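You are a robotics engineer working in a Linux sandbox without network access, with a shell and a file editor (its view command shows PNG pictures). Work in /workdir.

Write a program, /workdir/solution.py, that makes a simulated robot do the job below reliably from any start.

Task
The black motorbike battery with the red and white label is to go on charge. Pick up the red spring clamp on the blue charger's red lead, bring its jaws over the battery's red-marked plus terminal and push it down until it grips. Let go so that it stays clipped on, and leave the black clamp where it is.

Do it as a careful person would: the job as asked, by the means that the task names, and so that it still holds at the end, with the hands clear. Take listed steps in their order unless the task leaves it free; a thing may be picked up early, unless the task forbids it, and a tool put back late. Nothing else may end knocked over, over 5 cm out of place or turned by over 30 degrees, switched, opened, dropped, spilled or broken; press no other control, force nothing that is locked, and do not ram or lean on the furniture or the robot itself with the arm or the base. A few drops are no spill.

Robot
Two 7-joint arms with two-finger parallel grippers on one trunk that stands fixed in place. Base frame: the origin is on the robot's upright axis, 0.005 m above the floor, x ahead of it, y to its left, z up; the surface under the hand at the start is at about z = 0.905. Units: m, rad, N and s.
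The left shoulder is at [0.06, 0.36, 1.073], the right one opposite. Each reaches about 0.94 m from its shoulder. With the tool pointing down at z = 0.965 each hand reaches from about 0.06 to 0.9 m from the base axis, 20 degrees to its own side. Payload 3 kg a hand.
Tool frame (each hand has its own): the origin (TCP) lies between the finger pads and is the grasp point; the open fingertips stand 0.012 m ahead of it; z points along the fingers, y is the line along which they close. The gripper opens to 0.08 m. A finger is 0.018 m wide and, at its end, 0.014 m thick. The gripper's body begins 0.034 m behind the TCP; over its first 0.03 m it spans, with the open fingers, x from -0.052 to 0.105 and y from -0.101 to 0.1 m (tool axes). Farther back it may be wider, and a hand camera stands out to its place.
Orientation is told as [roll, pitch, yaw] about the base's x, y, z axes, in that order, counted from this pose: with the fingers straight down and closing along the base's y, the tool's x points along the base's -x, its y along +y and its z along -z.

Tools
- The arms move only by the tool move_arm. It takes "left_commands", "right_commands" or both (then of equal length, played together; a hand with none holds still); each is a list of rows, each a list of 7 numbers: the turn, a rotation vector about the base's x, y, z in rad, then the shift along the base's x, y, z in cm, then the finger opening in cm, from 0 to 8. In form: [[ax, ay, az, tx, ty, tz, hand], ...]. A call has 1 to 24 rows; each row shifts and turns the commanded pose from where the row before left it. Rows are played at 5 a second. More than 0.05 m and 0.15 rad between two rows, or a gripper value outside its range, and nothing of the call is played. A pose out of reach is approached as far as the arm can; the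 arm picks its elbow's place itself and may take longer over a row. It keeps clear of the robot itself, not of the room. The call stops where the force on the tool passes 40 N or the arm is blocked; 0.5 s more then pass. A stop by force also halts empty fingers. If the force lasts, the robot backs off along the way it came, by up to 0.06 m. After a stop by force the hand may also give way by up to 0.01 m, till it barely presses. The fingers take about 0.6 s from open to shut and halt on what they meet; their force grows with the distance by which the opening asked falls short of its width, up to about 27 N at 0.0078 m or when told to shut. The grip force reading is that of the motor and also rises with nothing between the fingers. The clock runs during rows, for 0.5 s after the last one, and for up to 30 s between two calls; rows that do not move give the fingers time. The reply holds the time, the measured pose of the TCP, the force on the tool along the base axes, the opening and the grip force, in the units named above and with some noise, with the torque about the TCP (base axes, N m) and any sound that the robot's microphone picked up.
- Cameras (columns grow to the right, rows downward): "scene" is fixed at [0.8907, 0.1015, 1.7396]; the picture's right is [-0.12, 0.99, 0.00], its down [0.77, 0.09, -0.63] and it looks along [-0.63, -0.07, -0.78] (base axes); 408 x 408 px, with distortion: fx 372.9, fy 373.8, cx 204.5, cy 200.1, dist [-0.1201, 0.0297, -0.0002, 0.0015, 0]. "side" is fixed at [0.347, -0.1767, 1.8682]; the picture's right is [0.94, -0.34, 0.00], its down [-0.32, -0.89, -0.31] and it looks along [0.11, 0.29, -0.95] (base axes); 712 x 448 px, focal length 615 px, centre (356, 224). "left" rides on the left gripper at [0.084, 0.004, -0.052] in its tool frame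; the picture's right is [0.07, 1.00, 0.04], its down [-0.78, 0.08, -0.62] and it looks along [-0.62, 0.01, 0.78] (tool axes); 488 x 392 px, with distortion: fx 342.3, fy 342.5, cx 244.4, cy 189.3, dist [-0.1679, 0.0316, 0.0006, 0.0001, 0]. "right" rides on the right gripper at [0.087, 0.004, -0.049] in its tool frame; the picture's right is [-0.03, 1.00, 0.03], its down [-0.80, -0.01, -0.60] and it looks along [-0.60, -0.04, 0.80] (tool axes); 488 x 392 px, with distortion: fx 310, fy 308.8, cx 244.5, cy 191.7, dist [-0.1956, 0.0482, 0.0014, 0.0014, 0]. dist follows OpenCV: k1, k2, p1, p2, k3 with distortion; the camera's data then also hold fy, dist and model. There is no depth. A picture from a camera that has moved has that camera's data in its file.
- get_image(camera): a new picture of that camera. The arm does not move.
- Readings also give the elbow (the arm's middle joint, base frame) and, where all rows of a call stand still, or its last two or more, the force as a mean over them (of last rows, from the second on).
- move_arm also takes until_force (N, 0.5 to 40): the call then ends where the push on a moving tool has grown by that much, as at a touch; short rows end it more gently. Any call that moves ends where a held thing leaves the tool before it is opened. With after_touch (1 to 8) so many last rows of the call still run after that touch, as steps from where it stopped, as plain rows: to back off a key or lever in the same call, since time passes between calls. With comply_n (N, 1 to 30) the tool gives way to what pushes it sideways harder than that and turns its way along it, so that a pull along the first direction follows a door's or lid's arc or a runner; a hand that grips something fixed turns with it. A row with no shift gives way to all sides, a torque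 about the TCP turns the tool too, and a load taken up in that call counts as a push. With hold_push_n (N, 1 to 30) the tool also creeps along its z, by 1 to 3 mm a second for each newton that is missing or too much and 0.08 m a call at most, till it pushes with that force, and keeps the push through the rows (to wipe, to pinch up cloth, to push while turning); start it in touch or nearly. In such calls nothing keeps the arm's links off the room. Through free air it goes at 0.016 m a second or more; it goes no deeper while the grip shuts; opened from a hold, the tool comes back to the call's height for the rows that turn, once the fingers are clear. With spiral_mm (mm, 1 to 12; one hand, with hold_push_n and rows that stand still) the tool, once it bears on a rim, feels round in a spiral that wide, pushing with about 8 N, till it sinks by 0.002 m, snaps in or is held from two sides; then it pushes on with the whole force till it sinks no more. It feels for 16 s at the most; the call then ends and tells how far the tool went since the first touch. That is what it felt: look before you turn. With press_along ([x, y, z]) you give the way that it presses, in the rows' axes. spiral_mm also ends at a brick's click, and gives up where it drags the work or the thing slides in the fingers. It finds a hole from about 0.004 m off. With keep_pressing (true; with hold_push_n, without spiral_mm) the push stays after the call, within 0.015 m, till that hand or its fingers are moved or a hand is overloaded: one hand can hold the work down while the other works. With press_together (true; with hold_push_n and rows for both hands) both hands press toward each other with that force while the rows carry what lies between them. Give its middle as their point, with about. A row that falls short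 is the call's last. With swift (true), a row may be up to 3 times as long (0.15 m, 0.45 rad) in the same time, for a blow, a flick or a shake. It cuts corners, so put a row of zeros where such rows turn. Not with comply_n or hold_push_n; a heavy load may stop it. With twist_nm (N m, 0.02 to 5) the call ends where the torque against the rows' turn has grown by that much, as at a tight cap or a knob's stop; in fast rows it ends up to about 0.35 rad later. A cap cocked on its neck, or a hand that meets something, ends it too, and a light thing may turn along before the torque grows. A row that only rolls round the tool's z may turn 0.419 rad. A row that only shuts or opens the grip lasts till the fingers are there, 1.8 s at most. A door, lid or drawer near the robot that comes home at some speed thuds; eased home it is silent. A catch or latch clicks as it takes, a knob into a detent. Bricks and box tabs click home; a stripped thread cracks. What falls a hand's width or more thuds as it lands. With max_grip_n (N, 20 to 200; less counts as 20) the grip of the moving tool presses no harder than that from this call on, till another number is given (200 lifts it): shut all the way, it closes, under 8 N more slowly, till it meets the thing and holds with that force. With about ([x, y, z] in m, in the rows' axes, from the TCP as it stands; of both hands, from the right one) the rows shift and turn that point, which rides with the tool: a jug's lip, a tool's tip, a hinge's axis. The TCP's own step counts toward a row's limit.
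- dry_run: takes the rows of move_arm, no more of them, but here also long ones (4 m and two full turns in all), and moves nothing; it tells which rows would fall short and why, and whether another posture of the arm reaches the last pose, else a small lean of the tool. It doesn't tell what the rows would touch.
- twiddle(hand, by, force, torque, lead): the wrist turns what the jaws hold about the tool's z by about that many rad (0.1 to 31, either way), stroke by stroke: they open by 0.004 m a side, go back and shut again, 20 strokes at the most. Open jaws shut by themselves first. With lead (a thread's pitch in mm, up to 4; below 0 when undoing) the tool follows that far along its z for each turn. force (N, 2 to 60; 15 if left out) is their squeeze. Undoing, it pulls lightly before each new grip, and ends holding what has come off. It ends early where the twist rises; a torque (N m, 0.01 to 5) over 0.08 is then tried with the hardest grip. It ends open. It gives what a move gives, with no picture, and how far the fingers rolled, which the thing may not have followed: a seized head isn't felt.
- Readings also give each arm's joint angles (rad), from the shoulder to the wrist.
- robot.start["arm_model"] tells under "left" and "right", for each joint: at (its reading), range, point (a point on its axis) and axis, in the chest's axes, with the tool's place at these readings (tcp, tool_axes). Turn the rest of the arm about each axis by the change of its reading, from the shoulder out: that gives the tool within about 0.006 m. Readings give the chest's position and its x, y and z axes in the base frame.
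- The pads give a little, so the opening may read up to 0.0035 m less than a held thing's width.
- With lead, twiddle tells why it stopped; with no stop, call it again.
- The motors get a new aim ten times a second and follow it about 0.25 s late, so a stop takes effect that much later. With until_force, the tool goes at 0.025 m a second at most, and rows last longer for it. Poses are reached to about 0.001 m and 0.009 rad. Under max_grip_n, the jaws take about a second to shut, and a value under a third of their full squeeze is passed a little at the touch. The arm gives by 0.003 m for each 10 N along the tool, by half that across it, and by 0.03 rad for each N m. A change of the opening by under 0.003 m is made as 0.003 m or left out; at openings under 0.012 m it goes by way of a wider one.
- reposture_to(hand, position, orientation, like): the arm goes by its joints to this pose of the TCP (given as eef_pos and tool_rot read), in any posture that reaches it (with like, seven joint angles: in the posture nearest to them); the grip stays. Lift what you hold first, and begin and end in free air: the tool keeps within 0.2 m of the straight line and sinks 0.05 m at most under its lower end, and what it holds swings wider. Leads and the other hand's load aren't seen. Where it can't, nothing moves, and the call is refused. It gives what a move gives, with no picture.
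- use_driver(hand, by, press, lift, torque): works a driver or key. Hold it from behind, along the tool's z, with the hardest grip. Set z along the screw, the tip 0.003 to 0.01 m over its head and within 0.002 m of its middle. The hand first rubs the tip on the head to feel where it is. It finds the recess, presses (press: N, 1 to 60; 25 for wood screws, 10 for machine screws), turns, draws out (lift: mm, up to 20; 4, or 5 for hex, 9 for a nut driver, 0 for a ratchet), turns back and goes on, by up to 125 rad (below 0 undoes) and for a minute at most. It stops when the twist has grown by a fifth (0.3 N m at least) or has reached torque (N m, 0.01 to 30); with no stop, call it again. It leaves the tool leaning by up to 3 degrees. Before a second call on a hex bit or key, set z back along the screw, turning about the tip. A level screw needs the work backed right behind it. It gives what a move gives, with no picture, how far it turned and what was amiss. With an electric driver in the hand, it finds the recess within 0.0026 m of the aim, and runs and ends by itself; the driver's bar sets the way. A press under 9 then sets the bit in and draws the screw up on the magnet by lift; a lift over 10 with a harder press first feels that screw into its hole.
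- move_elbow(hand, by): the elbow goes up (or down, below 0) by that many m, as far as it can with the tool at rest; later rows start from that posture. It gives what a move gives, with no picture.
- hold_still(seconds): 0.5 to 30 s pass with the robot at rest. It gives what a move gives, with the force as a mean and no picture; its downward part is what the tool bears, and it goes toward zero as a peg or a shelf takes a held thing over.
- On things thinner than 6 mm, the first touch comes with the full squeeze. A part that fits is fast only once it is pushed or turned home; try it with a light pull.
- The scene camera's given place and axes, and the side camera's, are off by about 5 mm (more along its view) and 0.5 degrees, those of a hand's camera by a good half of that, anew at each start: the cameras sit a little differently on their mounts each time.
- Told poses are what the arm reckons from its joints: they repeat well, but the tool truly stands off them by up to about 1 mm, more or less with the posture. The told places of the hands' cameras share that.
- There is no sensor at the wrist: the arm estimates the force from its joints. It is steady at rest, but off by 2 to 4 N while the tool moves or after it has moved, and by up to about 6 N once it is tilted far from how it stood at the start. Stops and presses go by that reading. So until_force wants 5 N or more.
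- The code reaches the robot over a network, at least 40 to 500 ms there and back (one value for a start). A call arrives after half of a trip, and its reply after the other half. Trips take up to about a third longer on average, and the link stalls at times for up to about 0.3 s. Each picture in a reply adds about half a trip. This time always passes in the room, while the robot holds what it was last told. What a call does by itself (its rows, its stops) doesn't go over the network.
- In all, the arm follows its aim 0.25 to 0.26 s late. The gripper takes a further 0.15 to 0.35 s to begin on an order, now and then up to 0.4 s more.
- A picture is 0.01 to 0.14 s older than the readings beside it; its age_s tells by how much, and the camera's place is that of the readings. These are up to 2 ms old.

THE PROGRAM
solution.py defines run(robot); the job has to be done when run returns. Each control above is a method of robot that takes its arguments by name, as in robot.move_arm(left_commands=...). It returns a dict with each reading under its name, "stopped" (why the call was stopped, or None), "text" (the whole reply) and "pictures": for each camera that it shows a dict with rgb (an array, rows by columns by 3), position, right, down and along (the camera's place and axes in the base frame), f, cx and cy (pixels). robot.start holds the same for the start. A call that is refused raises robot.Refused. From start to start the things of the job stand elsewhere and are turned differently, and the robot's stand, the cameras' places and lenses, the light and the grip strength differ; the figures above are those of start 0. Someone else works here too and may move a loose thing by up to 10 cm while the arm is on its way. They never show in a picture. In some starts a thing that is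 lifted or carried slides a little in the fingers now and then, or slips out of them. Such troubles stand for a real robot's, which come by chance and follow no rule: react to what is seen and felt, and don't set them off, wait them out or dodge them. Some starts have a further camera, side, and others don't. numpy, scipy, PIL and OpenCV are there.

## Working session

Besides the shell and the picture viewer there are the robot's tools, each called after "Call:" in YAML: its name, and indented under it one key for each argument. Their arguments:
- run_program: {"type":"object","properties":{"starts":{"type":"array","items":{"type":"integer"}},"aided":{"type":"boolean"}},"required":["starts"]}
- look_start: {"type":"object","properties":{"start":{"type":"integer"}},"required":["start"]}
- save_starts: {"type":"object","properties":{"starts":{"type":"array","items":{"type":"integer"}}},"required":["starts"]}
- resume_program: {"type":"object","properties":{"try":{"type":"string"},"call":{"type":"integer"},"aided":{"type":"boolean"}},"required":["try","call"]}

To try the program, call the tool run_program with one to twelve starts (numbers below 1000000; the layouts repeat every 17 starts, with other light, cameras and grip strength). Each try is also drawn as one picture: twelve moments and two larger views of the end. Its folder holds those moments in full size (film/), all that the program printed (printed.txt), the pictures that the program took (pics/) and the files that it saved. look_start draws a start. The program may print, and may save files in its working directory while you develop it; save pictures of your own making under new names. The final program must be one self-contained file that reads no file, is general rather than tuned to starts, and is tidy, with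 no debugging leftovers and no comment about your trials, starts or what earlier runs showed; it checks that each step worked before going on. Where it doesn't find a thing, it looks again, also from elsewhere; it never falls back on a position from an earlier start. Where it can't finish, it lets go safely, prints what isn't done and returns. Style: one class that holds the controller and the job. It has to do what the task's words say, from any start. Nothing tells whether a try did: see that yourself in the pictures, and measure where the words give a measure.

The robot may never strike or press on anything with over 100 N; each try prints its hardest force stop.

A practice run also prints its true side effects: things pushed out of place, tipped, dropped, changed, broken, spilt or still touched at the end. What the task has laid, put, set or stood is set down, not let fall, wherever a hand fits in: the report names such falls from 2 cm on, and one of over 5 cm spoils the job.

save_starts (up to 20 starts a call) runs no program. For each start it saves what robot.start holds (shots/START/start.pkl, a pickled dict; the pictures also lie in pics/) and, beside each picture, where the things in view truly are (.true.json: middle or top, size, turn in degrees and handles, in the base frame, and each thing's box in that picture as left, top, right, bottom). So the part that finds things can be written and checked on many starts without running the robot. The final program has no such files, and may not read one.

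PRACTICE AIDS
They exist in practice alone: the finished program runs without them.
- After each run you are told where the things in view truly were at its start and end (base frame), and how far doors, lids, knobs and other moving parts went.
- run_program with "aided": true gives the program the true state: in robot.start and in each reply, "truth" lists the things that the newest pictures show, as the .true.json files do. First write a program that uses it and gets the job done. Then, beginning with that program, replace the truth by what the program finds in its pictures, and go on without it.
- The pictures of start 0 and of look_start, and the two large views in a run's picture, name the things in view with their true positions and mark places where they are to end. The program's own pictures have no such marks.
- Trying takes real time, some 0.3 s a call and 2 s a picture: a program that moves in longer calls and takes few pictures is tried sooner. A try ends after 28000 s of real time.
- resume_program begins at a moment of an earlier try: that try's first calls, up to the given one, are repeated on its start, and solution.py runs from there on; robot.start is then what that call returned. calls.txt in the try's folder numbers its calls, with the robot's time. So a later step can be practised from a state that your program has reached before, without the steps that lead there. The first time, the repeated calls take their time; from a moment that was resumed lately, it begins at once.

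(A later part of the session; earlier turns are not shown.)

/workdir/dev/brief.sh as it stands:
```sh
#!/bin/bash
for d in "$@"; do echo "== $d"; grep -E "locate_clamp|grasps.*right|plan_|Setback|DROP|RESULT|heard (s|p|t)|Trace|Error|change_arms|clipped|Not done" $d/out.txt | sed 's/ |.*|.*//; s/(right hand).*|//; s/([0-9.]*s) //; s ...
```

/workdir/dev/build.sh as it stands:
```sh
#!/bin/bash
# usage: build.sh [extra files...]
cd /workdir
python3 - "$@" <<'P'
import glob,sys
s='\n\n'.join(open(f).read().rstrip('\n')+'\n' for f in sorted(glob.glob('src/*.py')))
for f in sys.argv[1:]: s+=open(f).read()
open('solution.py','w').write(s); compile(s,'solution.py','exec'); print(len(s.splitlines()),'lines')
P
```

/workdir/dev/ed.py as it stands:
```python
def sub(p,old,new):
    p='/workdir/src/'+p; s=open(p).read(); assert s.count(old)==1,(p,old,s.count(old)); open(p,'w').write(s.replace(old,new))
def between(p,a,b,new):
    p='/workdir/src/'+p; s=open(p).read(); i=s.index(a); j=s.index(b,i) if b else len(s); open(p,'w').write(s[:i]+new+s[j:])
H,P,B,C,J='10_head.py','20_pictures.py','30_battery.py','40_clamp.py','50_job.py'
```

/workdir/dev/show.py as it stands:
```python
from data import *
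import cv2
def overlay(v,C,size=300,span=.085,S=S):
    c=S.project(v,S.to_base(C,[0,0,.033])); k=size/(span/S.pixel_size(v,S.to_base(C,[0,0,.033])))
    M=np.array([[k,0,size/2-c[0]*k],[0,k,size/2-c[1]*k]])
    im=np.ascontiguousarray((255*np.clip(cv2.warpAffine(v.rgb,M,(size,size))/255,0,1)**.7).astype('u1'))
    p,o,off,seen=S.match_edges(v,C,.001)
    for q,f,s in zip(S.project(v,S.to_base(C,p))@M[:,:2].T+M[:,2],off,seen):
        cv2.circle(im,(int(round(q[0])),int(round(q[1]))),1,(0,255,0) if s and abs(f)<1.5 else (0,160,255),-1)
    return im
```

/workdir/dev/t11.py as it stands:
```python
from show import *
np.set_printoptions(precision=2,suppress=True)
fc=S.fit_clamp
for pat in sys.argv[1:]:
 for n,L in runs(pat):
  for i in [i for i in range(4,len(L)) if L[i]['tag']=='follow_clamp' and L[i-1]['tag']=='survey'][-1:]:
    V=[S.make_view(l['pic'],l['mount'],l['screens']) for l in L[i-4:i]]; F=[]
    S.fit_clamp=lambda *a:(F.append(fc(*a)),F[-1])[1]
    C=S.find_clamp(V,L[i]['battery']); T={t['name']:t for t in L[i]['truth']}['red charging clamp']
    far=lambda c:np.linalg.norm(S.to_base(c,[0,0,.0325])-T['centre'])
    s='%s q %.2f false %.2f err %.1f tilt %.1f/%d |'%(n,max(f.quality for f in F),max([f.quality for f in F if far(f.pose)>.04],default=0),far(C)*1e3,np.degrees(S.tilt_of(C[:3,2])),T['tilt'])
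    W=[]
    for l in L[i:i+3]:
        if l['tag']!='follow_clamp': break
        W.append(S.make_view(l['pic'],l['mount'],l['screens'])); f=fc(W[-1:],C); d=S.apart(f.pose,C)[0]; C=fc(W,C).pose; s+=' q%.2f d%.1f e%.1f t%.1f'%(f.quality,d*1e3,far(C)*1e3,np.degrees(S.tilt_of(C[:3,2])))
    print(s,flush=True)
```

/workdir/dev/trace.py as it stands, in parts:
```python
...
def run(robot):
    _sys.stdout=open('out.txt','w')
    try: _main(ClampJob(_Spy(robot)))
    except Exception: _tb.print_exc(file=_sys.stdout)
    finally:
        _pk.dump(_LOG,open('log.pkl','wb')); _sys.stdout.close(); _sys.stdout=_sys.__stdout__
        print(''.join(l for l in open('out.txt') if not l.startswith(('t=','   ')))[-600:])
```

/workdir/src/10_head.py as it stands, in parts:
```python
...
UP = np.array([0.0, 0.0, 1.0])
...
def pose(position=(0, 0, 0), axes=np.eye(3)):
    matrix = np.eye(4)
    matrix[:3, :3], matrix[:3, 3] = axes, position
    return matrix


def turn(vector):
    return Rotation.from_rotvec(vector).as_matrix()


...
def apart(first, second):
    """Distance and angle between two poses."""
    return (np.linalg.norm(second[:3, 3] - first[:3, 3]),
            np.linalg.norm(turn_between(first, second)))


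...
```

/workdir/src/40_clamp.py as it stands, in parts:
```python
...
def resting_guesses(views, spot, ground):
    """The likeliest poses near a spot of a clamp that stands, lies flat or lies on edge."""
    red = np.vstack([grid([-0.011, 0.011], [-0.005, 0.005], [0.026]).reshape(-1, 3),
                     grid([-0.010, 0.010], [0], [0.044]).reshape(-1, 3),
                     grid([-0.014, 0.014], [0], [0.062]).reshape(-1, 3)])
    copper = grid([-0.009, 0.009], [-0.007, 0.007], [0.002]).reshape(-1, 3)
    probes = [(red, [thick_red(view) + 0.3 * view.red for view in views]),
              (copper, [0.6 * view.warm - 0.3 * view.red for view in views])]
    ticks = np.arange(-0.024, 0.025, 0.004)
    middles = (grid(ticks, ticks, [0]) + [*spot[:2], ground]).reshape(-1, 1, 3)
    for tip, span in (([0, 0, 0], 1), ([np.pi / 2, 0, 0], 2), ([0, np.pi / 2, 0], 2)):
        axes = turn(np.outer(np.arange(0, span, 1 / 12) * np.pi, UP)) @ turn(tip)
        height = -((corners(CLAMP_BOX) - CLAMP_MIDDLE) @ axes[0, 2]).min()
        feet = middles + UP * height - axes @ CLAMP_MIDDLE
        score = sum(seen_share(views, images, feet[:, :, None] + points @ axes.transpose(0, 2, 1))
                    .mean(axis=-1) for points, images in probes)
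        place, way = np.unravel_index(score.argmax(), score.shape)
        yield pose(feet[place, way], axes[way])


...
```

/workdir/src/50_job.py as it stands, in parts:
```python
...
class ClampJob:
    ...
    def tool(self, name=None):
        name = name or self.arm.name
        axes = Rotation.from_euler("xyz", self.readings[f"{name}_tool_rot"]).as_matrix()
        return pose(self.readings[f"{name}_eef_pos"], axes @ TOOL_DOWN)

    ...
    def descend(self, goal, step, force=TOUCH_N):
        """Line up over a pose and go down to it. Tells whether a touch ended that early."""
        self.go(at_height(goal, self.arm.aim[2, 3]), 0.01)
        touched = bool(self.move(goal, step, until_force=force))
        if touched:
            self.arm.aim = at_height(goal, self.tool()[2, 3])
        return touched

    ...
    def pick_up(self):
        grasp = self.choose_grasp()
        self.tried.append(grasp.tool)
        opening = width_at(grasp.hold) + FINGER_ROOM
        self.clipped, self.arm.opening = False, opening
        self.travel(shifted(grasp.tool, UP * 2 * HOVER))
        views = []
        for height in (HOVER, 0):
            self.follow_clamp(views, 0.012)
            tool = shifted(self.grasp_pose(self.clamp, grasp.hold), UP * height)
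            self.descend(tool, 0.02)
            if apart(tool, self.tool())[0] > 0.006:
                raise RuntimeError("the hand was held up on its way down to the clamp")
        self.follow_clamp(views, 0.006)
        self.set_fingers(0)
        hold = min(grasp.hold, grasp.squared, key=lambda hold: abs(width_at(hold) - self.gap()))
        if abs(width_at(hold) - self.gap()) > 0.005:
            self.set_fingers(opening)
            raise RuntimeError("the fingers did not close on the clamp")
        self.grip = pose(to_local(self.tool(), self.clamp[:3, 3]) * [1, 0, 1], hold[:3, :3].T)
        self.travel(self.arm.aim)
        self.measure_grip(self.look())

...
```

Call:
resume_program:
  try: "018_start13"
  call: 142
  aided: true

```text
start 13: the program ran to its end; ended at 528 s after 157 calls; force stops 0; side effects: none; picture: runs/023_start13/film.png
truly, at the start (base frame, m): motorbike battery middle [0.442, -0.002, 0.971], turned 118.0 degrees; battery pack middle [0.598, -0.257, 0.938], turned -89.0 degrees; tail light bulb middle [0.585, 0.274, 0.932], turned -89.0 degrees; battery pack middle [0.639, -0.156, 0.938], turned -93.0 degrees; black charging clamp middle [0.645, 0.209, 0.941], turned -89.0 degrees; fuse middle [0.579, 0.22, 0.911], turned -45.0 degrees; red charging clamp middle [0.648, -0.061, 0.941], turned -90.0 degrees; used spark plug middle [0.593, 0.434, 0.957], turned -89.0 degrees; tool pack charger middle [0.761, -0.424, 0.94], turned -89.0 degrees; spark test button middle [0.676, 0.39, 0.945], slid to -0.0 (shut 0.0, open 0.005); tester switch middle [0.844, -0.184, 0.979], turned to -0.0 degrees (shut 0.0, open 50.0); new spark plug middle [0.593, 0.474, 0.957], turned -89.0 degrees; spark plug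 stand middle [0.593, 0.454, 0.928], turned -89.0 degrees; bit case middle [0.494, -0.703, 1.051], turned -89.0 degrees; spanner drawer middle [0.473, -0.277, 0.774], slid to 0.0 (shut 0.0, open 0.416); sooty spark plug middle [0.592, 0.514, 0.957], turned -89.0 degrees
truly, at the end (base frame, m): motorbike battery middle [0.441, -0.003, 0.971], turned 118.0 degrees; red charging clamp middle [0.415, 0.046, 1.066], turned 147.0 degrees; red charging lead middle [0.657, -0.047, 0.948]; sooty spark plug middle [0.592, 0.514, 0.957], turned -89.0 degrees; new spark plug middle [0.593, 0.474, 0.957], turned -89.0 degrees; battery pack middle [0.639, -0.156, 0.938], turned -93.0 degrees; used spark plug middle [0.593, 0.434, 0.957], turned -89.0 degrees; socket middle [0.42, 0.792, 0.924], turned -89.0 degrees; spark plug stand middle [0.593, 0.454, 0.928], turned -89.0 degrees; fuse middle [0.579, 0.22, 0.911], turned -45.0 degrees; battery pack middle [0.598, -0.257, 0.938], turned -89.0 degrees; plug blast button middle [0.675, 0.52, 0.949], slid to -0.0 (shut 0.0, open 0.005); black charging clamp middle [0.645, 0.209, 0.941], turned -89.0 degrees; tail light bulb middle [0.585, 0.274, 0.932], turned -89.0 degrees
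truly, parts that move: spark test button slides from 0 (shut) to 5 (open) mm: -0 at the start, -0 to -0 on the way, -0 at the end; tester switch turns from 0 (shut) to 50 (open) degrees: -0 at the start, -0 to -0 on the way, -0 at the end; spanner drawer slides from 0 (shut) to 416 (open) mm: 0 at the start, 0 to 0 on the way, 0 at the end; battery charger switch turns from 0 (shut) to 50 (open) degrees: -0 at the start, -0 to -0 on the way, -0 at the end; charger voltage dial turns from 0 (shut) to 60 (open) degrees: 0 at the start, 0 to 0 on the way, 0 at the end; plug blast button slides from 0 (shut) to 5 (open) mm: -0 at the start, -0 to -0 on the way, -0 at the end; socket drawer slides from 0 (shut) to 416 (open) mm: 0 at the start, 0 to 0 on the way, 0 at the end
Setback: the clamp had to be set down for a better grip
Setback: the hand did not get through: stopped in row 9 (right hand): the arm was blocked; the commanded pose is now the measured one
Setback: the hand did not get through: stopped in row 10 (right hand): the arm was blocked; the commanded pose is now the measured one
Setback: the clamp is no longer where it was seen
The red clamp is clipped to the plus terminal.
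```

```bash
cd /workdir; cat runs/023_start13/out.txt | grep -v "grasps.*left" | uniq | cut -c1-180 | head -70
```

```text
t=245.7 change_arms (0.0s) 
t=269.6 calibrate_on (0.4s) True [ 0.82 -0.19  6.51] [-0.    0.01  0.  ]
t=269.6 locate_battery (5.4s) [ 440.89   -1.94 1020.08] yaw 117.7 err [-0.11  0.06  1.08]
t=283.3 locate_clamp (9.3s) [583.39 -35.27 928.28] z [-0.67  0.74 -0.01] y [-0.54 -0.49  0.68] q 0.28 err [-0.61 -0.27  0.28] tilt 90
t=283.3 grasps (0.1s) right 61.6 w33 h45 p-1.57 yaw2.3 | 61.8 w33 h45 p1.57 yaw-0.8 | 66.7 w38 h45 p-1.57 yaw2.3 | 67.0 w38 h45 p1.57 yaw-0.8
t=294.6 follow_clamp (0.1s) [584.57 -34.5  929.28] z [-0.68  0.73 -0.01] y [-0.51 -0.47  0.72] q 0.92 err [0.57 0.5  1.28] tilt 90
t=301.1 descend (0.0s) False F [0.0, -0.3, -0.6] off [-1.31 -0.71 -0.75]
t=301.1 follow_clamp (0.1s) [584.61 -34.47 929.63] z [-0.68  0.73 -0.01] y [-0.51 -0.46  0.73] q 0.93 err [0.61 0.53 1.63] tilt 90
t=305.5 descend (0.0s) False F [-0.4, -1.4, 1.6] off [-0.85 -0.74  0.23]
t=305.5 follow_clamp (0.1s) [584.61 -34.48 929.8 ] z [-0.69  0.73 -0.01] y [-0.51 -0.47  0.72] q 0.93 err [0.61 0.52 1.8 ] tilt 90
t=308.0 set_fingers (0.0s) (0,) gap 0.0215 F 38.8
t=310.4 measure_grip (0.0s) foot [46.04 -0.04 15.57] pitch 86.5 q 0.82 miss [ 186.51 -111.04   50.59] tilt 87.3 TRUE miss [163.82 -86.56  19.5 ] tilt 87
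t=310.4 plan_press (0.0s) None
t=310.4 plan_rest (2.4s) [605.3   20.73 940.82] clamp z [0. 1. 0.] yaw 1.57
   t=323.5 STOP stopped in row 9 (right hand): the force on the tool changed by as much as was asked; the commanded  | heard None 7.0
t=323.5 descend (0.0s) True F [0.9, -0.1, -0.4] off [-0.3  -0.53 13.38]
t=324.9 set_fingers (0.0s) (0.0435,) gap 0.0432 F 0.0
Setback: the clamp had to be set down for a better grip
t=337.2 locate_battery (0.2s) [ 440.89   -1.94 1020.08] yaw 117.7 err [-0.11  0.06  1.08]
t=349.9 locate_clamp (9.4s) [606.33   4.63 931.09] z [-0.24  0.96  0.12] y [-0.17 -0.17  0.97] q 0.28 err [-2.67 -0.37  3.09] tilt 90
t=349.9 grasps (0.1s) right 8.0 w32 h54 p-0.80 yaw1.7 | 10.3 w38 h45 p-0.92 yaw1.9 | 11.9 w38 h45 p-0.80 yaw1.9 | 12.4 w38 h54 p-0.92 yaw1.9
t=359.5 follow_clamp (0.1s) [607.78   6.13 927.92] z [-0.25  0.96  0.12] y [-0.49 -0.23  0.84] q 0.51 err [-1.22  1.13 -0.08] tilt 90
t=366.9 descend (0.0s) False F [0.1, 1.3, 1.8] off [ 0.2  -1.5  -0.09]
t=366.9 follow_clamp (0.1s) [609.38   6.31 927.78] z [-0.15  0.99  0.  ] y [-0.86 -0.13  0.49] q 0.93 err [ 0.38  1.31 -0.22] tilt 90
   t=369.9 STOP stopped in row 9 (right hand): the arm was blocked; the commanded pose is now the measured one | heard None None
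Setback: the hand did not get through: stopped in row 9 (right hand): the arm was blocked; the commanded pose is now the measured one
t=381.0 locate_battery (0.2s) [ 440.89   -1.94 1020.08] yaw 117.7 err [-0.11  0.06  1.08]
t=394.0 locate_clamp (10.0s) [606.41   4.58 930.97] z [-0.23  0.96  0.13] y [-0.14 -0.16  0.98] q 0.31 err [-2.59 -0.42  2.97] tilt 90
t=394.0 grasps (0.1s) right 6.9 w32 h54 p-0.80 yaw1.7 | 7.8 w32 h45 p-0.80 yaw1.7 | 10.5 w32 h54 p-0.92 yaw1.7 | 12.6 w38 h45 p-0.92 yaw1.9
t=404.1 follow_clamp (0.1s) [607.31   6.27 927.65] z [-0.25  0.95  0.17] y [-0.43 -0.27  0.86] q 0.50 err [-1.69  1.27 -0.35] tilt 90
t=411.6 descend (0.0s) False F [-0.1, 1.9, 0.8] off [-0.67 -1.04  0.88]
t=411.6 follow_clamp (0.1s) [609.1   6.2 928.1] z [-0.16  0.99  0.  ] y [-0.86 -0.14  0.49] q 0.94 err [0.1 1.2 0.1] tilt 90
   t=414.7 STOP stopped in row 10 (right hand): the arm was blocked; the commanded pose is now the measured one | heard None None
Setback: the hand did not get through: stopped in row 10 (right hand): the arm was blocked; the commanded pose is now the measured one
t=426.0 locate_battery (0.2s) [ 440.89   -1.94 1020.08] yaw 117.7 err [-0.11  1.06  1.08]
t=439.7 locate_clamp (10.0s) [605.8    4.71 931.48] z [-0.23  0.97  0.12] y [-0.18 -0.16  0.97] q 0.22 err [-3.2  -0.29  3.48] tilt 90
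t=439.7 grasps (0.1s) right 10.5 w38 h45 p-0.92 yaw1.9 | 12.2 w32 h54 p-0.80 yaw1.7 | 12.8 w38 h54 p-0.92 yaw1.9 | 16.3 w38 h45 p-0.80 yaw1.9
Setback: the clamp is no longer where it was seen
t=461.4 locate_battery (0.2s) [ 440.89   -1.94 1020.08] yaw 117.7 err [-0.11  1.06  1.08]
t=474.4 locate_clamp (9.6s) [609.62   5.07 927.68] z [-0.11  0.99 -0.01] y [-0.95 -0.1   0.29] q 0.25 err [ 0.62  0.07 -0.32] tilt 90
t=474.4 grasps (0.1s) right 16.3 w33 h45 p-0.92 yaw1.6 | 16.4 w33 h54 p-0.92 yaw1.6 | 16.4 w33 h45 p-0.80 yaw1.6 | 18.0 w33 h54 p-0.80 yaw1.6
t=484.7 follow_clamp (0.1s) [609.62   6.07 927.56] z [-0.16  0.99  0.01] y [-0.86 -0.14  0.49] q 0.94 err [ 0.62  1.07 -0.44] tilt 90
t=492.2 descend (0.0s) False F [0.3, -1.1, 1.2] off [ 0.92 -1.21 -0.62]
t=492.2 follow_clamp (0.1s) [609.51   6.09 929.02] z [-0.16  0.99 -0.01] y [-0.86 -0.13  0.49] q 0.94 err [0.51 1.09 1.02] tilt 90
t=496.6 descend (0.0s) False F [-0.4, 1.1, 0.5] off [ 0.94 -1.23 -0.34]
t=496.6 follow_clamp (0.1s) [609.35   6.08 929.44] z [-0.15  0.99 -0.01] y [-0.86 -0.13  0.49] q 0.93 err [0.35 1.08 1.44] tilt 90
t=499.2 set_fingers (0.0s) (0,) gap 0.0221 F 38.8
t=501.8 measure_grip (0.9s) foot [29.52 -0.93 32.57] pitch 44.9 q 0.61 miss [199.82 -72.79  44.77] tilt 82.3 TRUE miss [194.82 -41.56  15.5 ] tilt 88
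t=501.8 plan_press (0.0s) yaw 0.98 lean [ 0.66 -0.42  0.  ] stretch 0.343
t=510.4 measure_grip (0.9s) foot [31.33  0.2  31.64] pitch 50.8 q 0.67 miss [-15.4  -88.19  37.41] tilt 5.9 TRUE miss [-13.18 -84.56  37.5 ] tilt 6
t=510.4 measure_battery (1.0s) [ 440.79   -3.06 1020.32] yaw 117.8 err [-0.21 -0.06  1.32]
t=517.2 descend (0.0s) False F [2.2, 1.2, -2.2] off [ 0.71 -1.25  0.  ]
   t=519.1 STOP stopped in row 5 (right hand): the force on the tool changed by as much as was asked; the commanded  | heard None 7.0
t=519.1 descend (0.0s) True F [0.6, 1.9, -1.4] off [ 0.61 -0.35 11.6 ]
t=519.1 measure_grip (0.9s) foot [31.52  0.21 31.84] pitch 51.8 q 0.32 miss [0.39 0.02 1.34] tilt 1.1 TRUE miss [0.82 0.44 1.5 ] tilt 0
   t=522.4 STOP stopped in row 6 (right hand): the force on the tool changed by as much as was asked; the commanded  | heard snap 20.0
t=522.4 descend (0.0s) True F [-1.8, 5.1, -1.8] off [ 0.01 -0.25 43.9 ]
t=522.4 press_home (0.0s) 
t=524.2 set_fingers (0.0s) (0.0441,) gap 0.0439 F 0.0
t=527.9 check_from_afar (0.1s) q 0.95
The red clamp is clipped to the plus terminal.
```

```bash
cd /workdir/dev; python3 - <<'E'
from ed import *
sub(C,'''    for tip, span in (([0, 0, 0], 1), ([np.pi / 2, 0, 0], 2), ([0, np.pi / 2, 0], 2)):
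        axes = turn(np.outer(np.arange(0, span, 1 / 12) * np.pi, UP)) @ turn(tip)
''','''    lying = [turn([np.pi / 2, 0, 0]) @ turn(UP * roll) for roll in np.arange(4) * np.pi / 4]
    for posture in [np.eye(3)] + lying:
        axes = turn(np.outer(np.arange(24) * np.pi / 12, UP)) @ posture
''')
sub(C,'''"""The likeliest poses near a spot of a clamp that stands, lies flat or lies on edge."""''','''"""The likeliest pose of the clamp near a spot, for each way in which it may stand or lie."""''')
sub(J,'''            self.descend(tool, 0.02)
            if apart(tool''','''            if np.linalg.norm((tool - grasp.tool)[:3, 2]) > 0.25:
                raise RuntimeError("the clamp lies otherwise than it seemed from afar")
            self.descend(tool, 0.02)
            if apart(tool''')
E
cd ..; dev/build.sh; cd dev; cat data.py | head -20; sed -i "s/L\[i-1\]\['tag'\]=='survey'\]\[-1:\]/L[i-1]['tag']=='survey'][-5:]/" t11.py; (python3 t11.py '023*' '021_start10[2-4]' & python3 t11.py '021_start10[56]' '021_start111' '016*'; wait) 2>&1 | tail -30
```

```text
1088 lines
import sys,pickle,glob,numpy as np,importlib.util,os
sys.path.insert(0,'/workdir/dev')
from mont import mont
def lib(parts=None):
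    src=''.join(open(f).read()+'\n\n' for f in sorted(glob.glob('/workdir/src/*.py')))
    open('/tmp/lib_sol_%d.py'%os.getpid(),'w').write(src)
    spec=importlib.util.spec_from_file_location('S','/tmp/lib_sol_%d.py'%os.getpid()); m=importlib.util.module_from_spec(spec); spec.loader.exec_module(m); return m
S=lib()
def runs(pat='runs/0[01][09]_*'):
    for d in sorted(glob.glob('/workdir/'+pat)):
        if os.path.exists(d+'/log.pkl'): yield d.split('/')[-1],pickle.load(open(d+'/log.pkl','rb'))
def truth(l):
    T={t['name']:t for t in l['truth']}
    b=T['motorbike battery'];c=T['red charging clamp']
    return (S.pose([*b['centre'][:2],b['foot_top_z'][0]+.11],S.turn(S.UP*np.radians(b['yaw']))),
      S.pose([*c['centre'][:2],c['foot_top_z'][0]],S.turn(S.UP*np.radians(c['yaw']+90))))
def tool(l,h='right'):
    from scipy.spatial.transform import Rotation
    return S.pose(l['st'][h+'_eef_pos'],Rotation.from_euler('xyz',l['st'][h+'_tool_rot']).as_matrix()@S.TOOL_DOWN)
```

```bash
cd /workdir/dev; (python3 t11.py 'runs/023*' 'runs/017_start2' & python3 t11.py 'runs/016*' 'runs/017_start8'; wait) 2>&1 | tail -30
```

```text
016_start12 q 0.83 false 0.28 err 1.3 tilt 0.4/0 | q0.98 d2.4 e1.5 t0.3 q1.00 d0.3 e1.6 t0.2 q0.98 d0.2 e1.6 t0.2
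023_start13 q 0.94 false 0.28 err 0.8 tilt 90.5/90 | q0.92 d2.2 e1.5 t90.7 q0.95 d0.4 e1.8 t90.7 q0.92 d0.4 e2.0 t90.6
023_start13 q 0.84 false 0.34 err 1.7 tilt 87.5/90 | q0.94 d1.1 e1.1 t89.3 q0.96 d2.2 e1.4 t90.1
016_start13 q 0.79 false 0.29 err 0.8 tilt 0.6/0 | q0.98 d2.4 e2.7 t0.1 q0.99 d0.9 e1.5 t0.4 q0.99 d0.4 e1.8 t0.2
023_start13 q 0.85 false 0.26 err 1.3 tilt 88.0/90 | q0.93 d1.2 e1.2 t89.5 q0.96 d2.1 e1.2 t89.9
016_start16 q 0.84 false 0.21 err 1.8 tilt 0.5/0 | q0.92 d2.3 e1.3 t0.1 q0.99 d0.9 e1.0 t0.2 q0.98 d0.9 e0.8 t0.2
016_start17 q 0.77 false 0.31 err 1.3 tilt 0.6/0 | q0.90 d2.2 e0.9 t0.2 q0.98 d0.4 e1.0 t0.2 q0.94 d0.3 e0.9 t0.2
023_start13 q 0.85 false 0.24 err 2.4 tilt 88.4/90 | q0.95 d1.7 e1.0 t89.6
023_start13 q 0.86 false 0.31 err 1.3 tilt 87.2/90 | q0.95 d1.0 e1.3 t89.6 q0.92 d1.8 e1.6 t90.4 q0.89 d0.8 e1.8 t90.5
016_start20 q 0.81 false 0.18 err 1.0 tilt 0.4/0 | q0.95 d2.1 e1.1 t0.3 q0.95 d1.4 e0.9 t0.7 q0.84 d1.8 e0.4 t0.6
017_start2 q 0.85 false 0.27 err 2.5 tilt 0.6/0 | q0.96 d3.3 e1.3 t0.8 q0.89 d1.5 e0.8 t0.6 q0.93 d0.5 e0.8 t0.5
016_start20 q 0.79 false 0.27 err 0.4 tilt 0.3/0 | q0.97 d1.6 e1.3 t0.5 q0.93 d1.3 e1.0 t0.3 q0.86 d1.2 e0.9 t0.4
016_start6 q 0.84 false 0.31 err 1.2 tilt 0.2/0 | q0.96 d1.7 e1.8 t0.3 q0.99 d0.3 e1.4 t0.3 q0.99 d0.2 e1.4 t0.2
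017_start2 q 0.89 false 0.32 err 1.7 tilt 0.4/0 | q0.95 d0.7 e1.3 t0.4 q0.99 d0.9 e1.5 t0.5 q0.99 d0.6 e1.7 t0.4
017_start8 q 0.90 false 0.51 err 2.7 tilt 0.4/0 | q0.94 d2.1 e1.1 t0.4 q0.99 d0.4 e1.1 t0.2 q0.99 d0.2 e1.1 t0.1
017_start2 q 0.84 false 0.33 err 2.8 tilt 0.5/0 | q0.97 d2.8 e1.0 t0.5 q0.78 d1.1 e1.8 t0.5 q0.79 d0.4 e2.1 t0.7
017_start8 q 0.82 false 0.34 err 3.0 tilt 0.8/0 | q0.99 d2.0 e1.8 t0.3 q0.99 d0.6 e2.3 t0.5 q0.96 d0.4 e2.2 t0.5
017_start2 q 0.87 false 0.31 err 1.8 tilt 0.6/0 | q0.97 d1.2 e1.3 t0.3 q0.99 d0.9 e1.4 t0.3 q0.97 d0.5 e1.6 t0.4
017_start8 q 0.92 false 0.33 err 2.6 tilt 0.4/0 | q0.92 d1.3 e1.6 t0.7 q0.93 d0.3 e1.6 t0.6 q0.94 d1.2 e0.9 t0.2
017_start2 q 0.87 false 0.30 err 2.3 tilt 1.0/0 | q0.80 d4.3 e1.1 t2.2 q0.88 d2.3 e1.1 t0.6 q0.97 d1.0 e1.3 t0.1
017_start8 q 0.84 false 0.32 err 4.3 tilt 1.0/0 | q0.97 d3.5 e1.1 t0.2 q0.99 d0.6 e1.4 t0.3 q0.96 d0.4 e1.2 t0.2
017_start8 q 0.88 false 0.30 err 5.2 tilt 0.5/0 | q0.92 d4.3 e1.2 t0.2 q0.99 d0.1 e1.2 t0.2 q0.82 d0.2 e1.3 t0.2
```

```bash
cd /workdir; cat > dev/moved.py <<'E'

def _main(job):
    rng=np.random.default_rng(int(abs(job.tool()[0,3])*1e4))
    def off(T,lo,hi):
        a=rng.uniform(0,6.28); d=rng.uniform(lo,hi); r=rng.uniform(-.5,.5)
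        print('DROP moved by %.3f dir %.1f turn %.2f'%(d,a,r))
        return pose(T[:3,3]+[d*np.cos(a),d*np.sin(a),0],turn(UP*r)@T[:3,:3])
    def once(name,attr,lo,hi):
        f=getattr(job,name)
        def g(*a):
            r=f(*a); setattr(job,attr,off(getattr(job,attr),lo,hi)); setattr(job,name,f); return r
        setattr(job,name,g)
    once('locate_clamp','clamp',.02,.06); once('pick_up','battery',.08,.1); once('measure_battery','battery',.01,.08)
    job.run()
E
cat > dev/left.py <<'E'

def _main(job):
    job.arm=job.arms['right']; job.run()
E
dev/build.sh dev/trace.py dev/moved.py
```

```text
1161 lines
```

Call:
run_program:
  starts: [3,7,14]
  aided: true

```text
start 3: the program ran to its end; ended at 219 s after 127 calls; force stops 0; side effects: none; picture: runs/024_start3/film.png
truly, at the start (base frame, m): motorbike battery middle [0.434, -0.035, 0.973], turned 1.0 degrees; M6 x 20 bolt middle [0.925, 0.236, 1.21], turned -98.0 degrees; open parts bin middle [0.93, 0.191, 1.226], turned -89.0 degrees; open parts bin middle [0.927, 0.343, 1.226], turned -89.0 degrees; M6 x 20 bolt middle [0.934, 0.195, 1.21], turned -68.0 degrees; M6 x 20 bolt middle [0.928, 0.159, 1.21], turned -97.0 degrees; black charging clamp middle [0.567, 0.199, 0.943], turned -89.0 degrees; M6 x 20 bolt middle [0.966, 0.237, 1.21], turned -110.0 degrees; spark test button middle [0.596, 0.38, 0.947], slid to -0.0 (shut 0.0, open 0.005); battery pack middle [0.538, -0.291, 0.94], turned -73.0 degrees; ring terminal middle [0.933, 0.084, 1.208], turned -82.0 degrees; battery pack middle [0.565, -0.166, 0.94], turned -93.0 degrees; 5 a fuses drawer middle [0.934, -0.233, 1.247], slid to 0.0 (shut 0.0, open 0.112); tail light bulb middle [0.478, 0.3, 0.934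], turned -145.0 degrees; tester switch middle [0.77, -0.191, 0.981], turned to -0.0 degrees (shut 0.0, open 50.0); black charging lead middle [0.718, 0.17, 0.915]
truly, at the end (base frame, m): motorbike battery middle [0.434, -0.035, 0.973], turned 1.0 degrees; red charging clamp middle [0.489, -0.034, 1.068], turned -90.0 degrees; battery pack middle [0.565, -0.166, 0.94], turned -93.0 degrees; red charging lead middle [0.676, -0.04, 0.954]; sooty spark plug middle [0.511, 0.503, 0.959], turned -89.0 degrees; battery pack middle [0.538, -0.291, 0.94], turned -73.0 degrees; new spark plug middle [0.512, 0.463, 0.959], turned -89.0 degrees; used spark plug middle [0.513, 0.423, 0.959], turned -89.0 degrees; plug blast button middle [0.593, 0.51, 0.951], slid to -0.0 (shut 0.0, open 0.005); battery charger switch middle [0.776, -0.036, 1.004], turned to -0.0 degrees (shut 0.0, open 50.0); spark plug stand middle [0.512, 0.443, 0.93], turned -89.0 degrees; black charging clamp middle [0.567, 0.199, 0.943], turned -89.0 degrees; tester switch middle [0.77, -0.191, 0.981], turned to -0.0 degrees (shut 0.0, open 50.0); soldering iron middle [0.575, 0.814, 0.95], turned -89.0 degrees; charger voltage dial middle [0.775, 0.039, 0.971], turned to 0.0 degrees (shut 0.0, open 60.0); spark test button middle [0.596, 0.38, 0.947], slid to -0.0 (shut 0.0, open 0.005)
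truly, parts that move: spark test button slides from 0 (shut) to 5 (open) mm: -0 at the start, -0 to -0 on the way, -0 at the end; 5 a fuses drawer slides from 0 (shut) to 112 (open) mm: 0 at the start, 0 to 0 on the way, 0 at the end; tester switch turns from 0 (shut) to 50 (open) degrees: -0 at the start, -0 to -0 on the way, -0 at the end; plug blast button slides from 0 (shut) to 5 (open) mm: -0 at the start, -0 to -0 on the way, -0 at the end; battery charger switch turns from 0 (shut) to 50 (open) degrees: -0 at the start, -0 to -0 on the way, -0 at the end; charger voltage dial turns from 0 (shut) to 60 (open) degrees: 0 at the start, 0 to 0 on the way, 0 at the end
DROP moved by 0.049 dir 2.1 turn -0.01
Setback: the clamp is no longer where it was seen
DROP moved by 0.083 dir 0.7 turn 0.27
DROP moved by 0.076 dir 1.5 turn -0.08
Setback: the jaws did not come to rest on the plus post
The red clamp is clipped to the plus terminal.

start 7: the program ran to its end; ended at 191 s after 118 calls; force stops 0; side effects: none; picture: runs/024_start7/film.png
truly, at the start (base frame, m): motorbike battery middle [0.401, 0.073, 0.975], turned -169.0 degrees; battery pack middle [0.58, -0.164, 0.942], turned -92.0 degrees; red charging clamp middle [0.586, -0.069, 0.945], turned -88.0 degrees; used spark plug middle [0.515, 0.423, 0.961], turned -88.0 degrees; tail light bulb middle [0.444, 0.282, 0.936], turned -94.0 degrees; spark test button middle [0.599, 0.382, 0.949], slid to -0.0 (shut 0.0, open 0.005); black charging clamp middle [0.575, 0.201, 0.945], turned -87.0 degrees; battery pack middle [0.574, -0.255, 0.942], turned -82.0 degrees; new spark plug middle [0.513, 0.463, 0.961], turned -88.0 degrees; fuse middle [0.551, 0.3, 0.915], turned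 -131.0 degrees; spark plug stand middle [0.514, 0.443, 0.932], turned -88.0 degrees; sooty spark plug middle [0.511, 0.503, 0.961], turned -88.0 degrees; plug blast button middle [0.594, 0.512, 0.953], slid to -0.0 (shut 0.0, open 0.005); open parts bin middle [0.93, 0.352, 1.228], turned -88.0 degrees; battery charger switch middle [0.788, -0.03, 1.005], turned to -0.0 degrees (shut 0.0, open 50.0); tester switch middle [0.786, -0.185, 0.983], turned to -0.0 degrees (shut 0.0, open 50.0)
truly, at the end (base frame, m): motorbike battery middle [0.401, 0.073, 0.975], turned -169.0 degrees; red charging clamp middle [0.347, 0.062, 1.07], turned -88.0 degrees; sooty spark plug middle [0.511, 0.503, 0.961], turned -88.0 degrees; new spark plug middle [0.513, 0.463, 0.961], turned -88.0 degrees; used spark plug middle [0.515, 0.423, 0.961], turned -88.0 degrees; plug blast button middle [0.594, 0.512, 0.953], slid to -0.0 (shut 0.0, open 0.005); spark plug stand middle [0.514, 0.443, 0.932], turned -88.0 degrees; red charging lead middle [0.621, 0.014, 0.957]; tail light bulb middle [0.444, 0.282, 0.936], turned -94.0 degrees; black charging clamp middle [0.575, 0.201, 0.945], turned -87.0 degrees; battery pack middle [0.58, -0.164, 0.942], turned -92.0 degrees; spark test button middle [0.599, 0.382, 0.949], slid to -0.0 (shut 0.0, open 0.005)
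truly, parts that move: spark test button slides from 0 (shut) to 5 (open) mm: -0 at the start, -0 to -0 on the way, -0 at the end; plug blast button slides from 0 (shut) to 5 (open) mm: -0 at the start, -0 to -0 on the way, -0 at the end; battery charger switch turns from 0 (shut) to 50 (open) degrees: -0 at the start, -0 to -0 on the way, -0 at the end; tester switch turns from 0 (shut) to 50 (open) degrees: -0 at the start, -0 to -0 on the way, -0 at the end; socket drawer slides from 0 (shut) to 416 (open) mm: 0 at the start, 0 to 0 on the way, 0 at the end; charger voltage dial turns from 0 (shut) to 60 (open) degrees: 0 at the start, 0 to 0 on the way, 0 at the end; spanner drawer slides from 0 (shut) to 416 (open) mm: 0 at the start, 0 to 0 on the way, 0 at the end
DROP moved by 0.043 dir 3.4 turn 0.10
Setback: the clamp is no longer where it was seen
DROP moved by 0.091 dir 2.6 turn 0.16
DROP moved by 0.057 dir 1.7 turn -0.38
Setback: the jaws did not come to rest on the plus post
The red clamp is clipped to the plus terminal.

start 14: the program ran to its end; ended at 556 s after 334 calls; force stops 0; side effects: none; picture: runs/024_start14/film.png
truly, at the start (base frame, m): motorbike battery middle [0.575, 0.104, 0.982], turned -72.0 degrees; tail light bulb middle [0.639, 0.206, 0.943], turned -64.0 degrees; black charging clamp middle [0.701, 0.195, 0.952], turned -95.0 degrees; used spark plug middle [0.671, 0.423, 0.968], turned -95.0 degrees; spark test button middle [0.749, 0.371, 0.956], slid to -0.0 (shut 0.0, open 0.005); fuse middle [0.688, 0.276, 0.922], turned -51.0 degrees; battery pack middle [0.602, -0.282, 0.949], turned -77.0 degrees; new spark plug middle [0.675, 0.463, 0.968], turned -95.0 degrees; battery pack middle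 [0.657, -0.168, 0.949], turned -99.0 degrees; spark plug stand middle [0.673, 0.443, 0.939], turned -95.0 degrees; sooty spark plug middle [0.679, 0.503, 0.968], turned -95.0 degrees; red charging clamp middle [0.676, -0.074, 0.952], turned -95.0 degrees; plug blast button middle [0.761, 0.5, 0.96], slid to -0.0 (shut 0.0, open 0.005); black charging lead middle [0.847, 0.149, 0.923]; tester switch middle [0.859, -0.217, 0.99], turned to -0.0 degrees (shut 0.0, open 50.0)
truly, at the end (base frame, m): motorbike battery middle [0.575, 0.104, 0.982], turned -72.0 degrees; red charging clamp middle [0.593, 0.052, 1.077], turned -71.0 degrees; tail light bulb middle [0.639, 0.206, 0.943], turned -64.0 degrees; battery pack middle [0.657, -0.168, 0.949], turned -99.0 degrees; black charging clamp middle [0.701, 0.195, 0.952], turned -95.0 degrees; red charging lead middle [0.782, -0.008, 0.952]; battery charger switch middle [0.881, -0.063, 1.013], turned to -0.0 degrees (shut 0.0, open 50.0); battery pack middle [0.602, -0.282, 0.949], turned -77.0 degrees; charger voltage dial middle [0.889, 0.012, 0.98], turned to 0.0 degrees (shut 0.0, open 60.0); fuse middle [0.688, 0.276, 0.922], turned -51.0 degrees; socket middle [0.535, 0.797, 0.935], turned -95.0 degrees; sooty spark plug middle [0.679, 0.503, 0.968], turned -95.0 degrees; new spark plug middle [0.675, 0.463, 0.968], turned -95.0 degrees; black charging lead middle [0.847, 0.149, 0.923]; used spark plug middle [0.671, 0.423, 0.968], turned -95.0 degrees
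truly, parts that move: spark test button slides from 0 (shut) to 5 (open) mm: -0 at the start, -0 to -0 on the way, -0 at the end; plug blast button slides from 0 (shut) to 5 (open) mm: -0 at the start, -0 to -0 on the way, -0 at the end; tester switch turns from 0 (shut) to 50 (open) degrees: -0 at the start, -0 to -0 on the way, -0 at the end; charger voltage dial turns from 0 (shut) to 60 (open) degrees: 0 at the start, 0 to 0 on the way, 0 at the end; battery charger switch turns from 0 (shut) to 50 (open) degrees: -0 at the start, -0 to -0 on the way, -0 at the end; socket drawer slides from 0 (shut) to 416 (open) mm: 0 at the start, 0 to 0 on the way, 0 at the end; spanner drawer slides from 0 (shut) to 416 (open) mm: 0 at the start, 0 to 0 on the way, 0 at the end
DROP moved by 0.047 dir 0.4 turn 0.20
Setback: the clamp is no longer where it was seen
Setback: the clamp slipped out of the fingers
Setback: the clamp slipped out of the fingers
Setback: the clamp slipped out of the fingers
Setback: the clamp slipped out of the fingers
DROP moved by 0.090 dir 3.6 turn 0.25
Setback: the battery's marks are not in sight
Setback: the battery's marks are not in sight
Setback: the battery's marks are not in sight
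DROP moved by 0.045 dir 5.6 turn 0.18
Setback: the jaws did not come to rest on the plus post
The red clamp is clipped to the plus terminal.
```

```bash
cd /workdir; dev/brief.sh runs/024_*; dev/build.sh dev/trace.py dev/left.py
```

```text
== runs/024_start14
t=2.6 change_arms 
t=36.6 locate_clamp [677.05 -75.13 949.76] z [0.   0.01 1.  ] err [ 1.05 -1.13 -2.24] tilt 0
DROP moved by 0.047 dir 0.4 turn 0.20
t=36.6 grasps right 1.4 w32 h45 p-0.15 yaw1.7
Setback: the clamp is no longer where it was seen
t=73.4 locate_clamp [676.99 -75.45 950.35] z [-0.    0.01  1.  ] err [ 0.99 -1.45 -1.65] tilt 0
t=73.4 grasps right 0.0 w32 h45 p0.00 yaw1.5
Setback: the clamp slipped out of the fingers
t=121.7 locate_clamp [666.07 -82.52 948.28] z [-0.01  0.01  1.  ] err [ 2.07 -1.52 -3.72] tilt 0
t=121.7 grasps right 0.1 w32 h45 p0.00 yaw1.5
Setback: the clamp slipped out of the fingers
t=170.2 locate_clamp [663.77 -84.67 950.6 ] z [0.   0.01 1.  ] err [-0.23 -1.67 -1.4 ] tilt 0
t=170.2 grasps right 2.7 w22 h45 p0.00 yaw-0.1
Setback: the clamp slipped out of the fingers
t=218.4 locate_clamp [654.63 -82.19 950.  ] z [-0.    0.02  1.  ] err [-0.37 -1.19 -2.  ] tilt 0
t=218.4 grasps right 2.8 w22 h45 p0.00 yaw-0.1
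Setback: the clamp slipped out of the fingers
t=262.1 locate_clamp [654.06 -83.45 947.81] z [0. 0. 1.] err [ 1.06 -1.45 -4.19] tilt 0
t=262.1 grasps right 3.6 w22 h45 p0.00 yaw3.1
DROP moved by 0.090 dir 3.6 turn 0.25
t=289.6 plan_press yaw 3.07 lean [-0.01  0.02  0.  ] stretch 0.564
Setback: the battery's marks are not in sight
t=328.2 plan_press yaw 3.07 lean [-0.01  0.02  0.  ] stretch 0.563
Setback: the battery's marks are not in sight
t=367.1 plan_press yaw 3.85 lean [-0.02  0.01  0.  ] stretch 0.562
Setback: the battery's marks are not in sight
t=403.5 plan_rest [676.99 -75.4  966.66] clamp z [ 0. -0.  1.] yaw 3.14
t=470.7 locate_clamp [639.93 -73.71 951.43] z [-0.18 -0.03  0.98] err [ 0.93 -1.71 -3.57] tilt 10
t=470.7 grasps right 0.1 w32 h45 p0.00 yaw1.9
t=497.7 plan_press yaw 1.90 lean [-0.02 -0.    0.  ] stretch 0.629
DROP moved by 0.045 dir 5.6 turn 0.18
Setback: the jaws did not come to rest on the plus post
t=527.5 plan_press yaw 1.91 lean [-0.01  0.    0.  ] stretch 0.649
   t=552.0 STOP stopped in row 8  heard snap 20.0
The red clamp is clipped to the plus terminal.
== runs/024_start3
t=2.9 change_arms 
t=45.1 locate_clamp [571.65 -71.63 941.75] z [-0.  0.  1.] err [-1.35 -1.63 -1.25] tilt 0
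DROP moved by 0.049 dir 2.1 turn -0.01
t=45.1 grasps right 4.0 w22 h54 p-0.50 yaw3.1
Setback: the clamp is no longer where it was seen
t=91.8 locate_clamp [572.04 -71.72 941.94] z [-0.02  0.01  1.  ] err [-0.96 -1.72 -1.06] tilt 0
t=91.8 grasps right 2.0 w22 h45 p-0.15 yaw3.1
DROP moved by 0.083 dir 0.7 turn 0.27
t=123.5 plan_press yaw 3.15 lean [-0.02  0.17  0.  ] stretch 0.613
DROP moved by 0.076 dir 1.5 turn -0.08
Setback: the jaws did not come to rest on the plus post
t=174.3 plan_press yaw 3.15 lean [-0.01  0.14  0.  ] stretch 0.571
   t=213.1 STOP stopped in row 6  heard snap 20.0
The red clamp is clipped to the plus terminal.
== runs/024_start7
t=2.3 change_arms 
t=40.3 locate_clamp [585.32 -68.41 945.22] z [ 0.01 -0.    1.  ] err [-0.68  0.59  0.22] tilt 0
DROP moved by 0.043 dir 3.4 turn 0.10
t=40.3 grasps right 0.4 w32 h45 p0.15 yaw1.7
Setback: the clamp is no longer where it was seen
t=80.3 locate_clamp [585.73 -68.33 944.8 ] z [ 0.01 -0.    1.  ] err [-0.27  0.67 -0.2 ] tilt 0
t=80.3 grasps right 0.2 w32 h45 p0.00 yaw1.6
DROP moved by 0.091 dir 2.6 turn 0.16
t=107.0 plan_press yaw 1.60 lean [-0.01 -0.    0.  ] stretch 0.470
DROP moved by 0.057 dir 1.7 turn -0.38
Setback: the jaws did not come to rest on the plus post
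t=154.7 plan_press yaw 1.60 lean [ 0. -0.  0.] stretch 0.529
   t=186.1 STOP stopped in row 6  heard snap 20.0
The red clamp is clipped to the plus terminal.
1150 lines
```

Call:
run_program:
  starts: [0,15]
  aided: true

```text
start 0: the program ran to its end; ended at 83 s after 53 calls; force stops 0; side effects: none; picture: runs/025_start0/film.png
truly, at the start (base frame, m): motorbike battery middle [0.491, 0.099, 0.967], turned 108.0 degrees; tail light bulb middle [0.55, 0.297, 0.928], turned -133.0 degrees; black charging clamp middle [0.574, 0.216, 0.937], turned -88.0 degrees; spark test button middle [0.6, 0.397, 0.941], slid to -0.0 (shut 0.0, open 0.005); used spark plug middle [0.516, 0.439, 0.953], turned -88.0 degrees; battery pack middle [0.532, -0.257, 0.934], turned -94.0 degrees; battery pack middle [0.577, -0.149, 0.934], turned -92.0 degrees; fuse middle [0.52, 0.221, 0.907], turned -110.0 degrees; new spark plug middle [0.514, 0.479, 0.953], turned -88.0 degrees; spark plug stand middle [0.515, 0.459, 0.924], turned -88.0 degrees; red charging clamp middle [0.584, -0.053, 0.937], turned -88.0 degrees; plug blast button middle [0.595, 0.527, 0.945], slid to -0.0 (shut 0.0, open 0.005); open parts bin middle [0.936, 0.214, 1.22], turned -88.0 degrees; black charging lead middle [0.725, 0.19, 0.909]; sooty spark plug middle [0.513, 0.519, 0.953], turned -88.0 degrees; tester switch middle [0.783, -0.171, 0.975], turned to -0.0 degrees (shut 0.0, open 50.0)
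truly, at the end (base frame, m): motorbike battery middle [0.491, 0.099, 0.967], turned 108.0 degrees; red charging clamp middle [0.474, 0.151, 1.062], turned -88.0 degrees; front catch of the bit case middle [0.366, -0.739, 1.161], turned to -0.0 degrees (shut 0.0, open 80.0); rear catch of the bit case middle [0.532, -0.733, 1.161], turned to -0.0 degrees (shut 0.0, open 80.0); bit case middle [0.447, -0.7, 1.047], turned -88.0 degrees; bit case lid middle [0.45, -0.765, 1.028], turned to -0.0 degrees (shut 0.0, open 88.0); black charging clamp middle [0.574, 0.216, 0.937], turned -88.0 degrees; fuse middle [0.52, 0.221, 0.907], turned -110.0 degrees; tail light bulb middle [0.55, 0.297, 0.928], turned -133.0 degrees; used spark plug middle [0.516, 0.439, 0.953], turned -88.0 degrees; red charging lead middle [0.681, 0.064, 0.949]; spark test button middle [0.6, 0.397, 0.941], slid to -0.0 (shut 0.0, open 0.005); new spark plug middle [0.514, 0.479, 0.953], turned -88.0 degrees; spark plug stand middle [0.515, 0.459, 0.924], turned -88.0 degrees; black charging lead middle [0.725, 0.19, 0.909]; sooty spark plug middle [0.513, 0.519, 0.953], turned -88.0 degrees
truly, parts that move: spark test button slides from 0 (shut) to 5 (open) mm: -0 at the start, -0 to -0 on the way, -0 at the end; plug blast button slides from 0 (shut) to 5 (open) mm: -0 at the start, -0 to -0 on the way, -0 at the end; tester switch turns from 0 (shut) to 50 (open) degrees: -0 at the start, -0 to -0 on the way, -0 at the end; charger voltage dial turns from 0 (shut) to 60 (open) degrees: 0 at the start, 0 to 0 on the way, 0 at the end; battery charger switch turns from 0 (shut) to 50 (open) degrees: -0 at the start, -0 to -0 on the way, -0 at the end; socket drawer slides from 0 (shut) to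 416 (open) mm: 0 at the start, 0 to 0 on the way, 0 at the end; front catch of the bit case turns from 0 (shut) to 80 (open) degrees: -0 at the start, -0 to -0 on the way, -0 at the end; rear catch of the bit case turns from 0 (shut) to 80 (open) degrees: -0 at the start, -0 to -0 on the way, -0 at the end
The red clamp is clipped to the plus terminal.

start 15: the program ran to its end; ended at 99 s after 58 calls; force stops 0; side effects: none; picture: runs/025_start15/film.png
truly, at the start (base frame, m): motorbike battery middle [0.405, 0.066, 0.967], turned 0.0 degrees; black charging clamp middle [0.608, 0.206, 0.938], turned -84.0 degrees; tail light bulb middle [0.541, 0.265, 0.929], turned -84.0 degrees; battery pack middle [0.632, -0.249, 0.934], turned -78.0 degrees; battery pack middle [0.633, -0.158, 0.934], turned -88.0 degrees; fuse middle [0.605, 0.298, 0.908], turned -32.0 degrees; spark test button middle [0.622, 0.389, 0.941], slid to -0.0 (shut 0.0, open 0.005); red charging clamp middle [0.634, -0.062, 0.938], turned -85.0 degrees; used spark plug middle [0.536, 0.425, 0.954], turned -84.0 degrees; tester switch middle [0.84, -0.168, 0.976], turned to -0.0 degrees (shut 0.0, open 50.0); new spark plug middle [0.532, 0.465, 0.954], turned -84.0 degrees; spark plug stand middle [0.534, 0.445, 0.924], turned -84.0 degrees; black charging lead middle [0.76, 0.189, 0.909]; sooty spark plug middle [0.528, 0.505, 0.954], turned -84.0 degrees; battery charger switch middle [0.834, -0.013, 0.998], turned to -0.0 degrees (shut 0.0, open 50.0); plug blast button middle [0.61, 0.518, 0.945], slid to -0.0 (shut 0.0, open 0.005)
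truly, at the end (base frame, m): motorbike battery middle [0.405, 0.066, 0.967], turned 0.0 degrees; red charging clamp middle [0.46, 0.067, 1.062], turned -84.0 degrees; front catch of the bit case middle [0.458, -0.76, 1.161], turned to -0.0 degrees (shut 0.0, open 80.0); bit case middle [0.537, -0.716, 1.047], turned -84.0 degrees; tail light bulb middle [0.541, 0.265, 0.929], turned -84.0 degrees; black charging clamp middle [0.608, 0.206, 0.938], turned -84.0 degrees; bit case lid middle [0.543, -0.781, 1.028], turned to -0.0 degrees (shut 0.0, open 88.0); red charging lead middle [0.694, 0.025, 0.949]; fuse middle [0.605, 0.298, 0.908], turned -32.0 degrees; used spark plug middle [0.536, 0.425, 0.954], turned -84.0 degrees; battery pack middle [0.633, -0.158, 0.934], turned -88.0 degrees; spark test button middle [0.622, 0.389, 0.941], slid to -0.0 (shut 0.0, open 0.005)
truly, parts that move: spark test button slides from 0 (shut) to 5 (open) mm: -0 at the start, -0 to -0 on the way, -0 at the end; tester switch turns from 0 (shut) to 50 (open) degrees: -0 at the start, -0 to -0 on the way, -0 at the end; battery charger switch turns from 0 (shut) to 50 (open) degrees: -0 at the start, -0 to -0 on the way, -0 at the end; plug blast button slides from 0 (shut) to 5 (open) mm: -0 at the start, -0 to -0 on the way, -0 at the end; charger voltage dial turns from 0 (shut) to 60 (open) degrees: 0 at the start, 0 to 0 on the way, 0 at the end; socket drawer slides from 0 (shut) to 416 (open) mm: 0 at the start, 0 to 0 on the way, 0 at the end; spanner drawer slides from 0 (shut) to 416 (open) mm: 0 at the start, 0 to 0 on the way, 0 at the end; 5 a fuses drawer slides from 0 (shut) to 112 (open) mm: 0 at the start, 0 to 0 on the way, 0 at the end
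The red clamp is clipped to the plus terminal.
```

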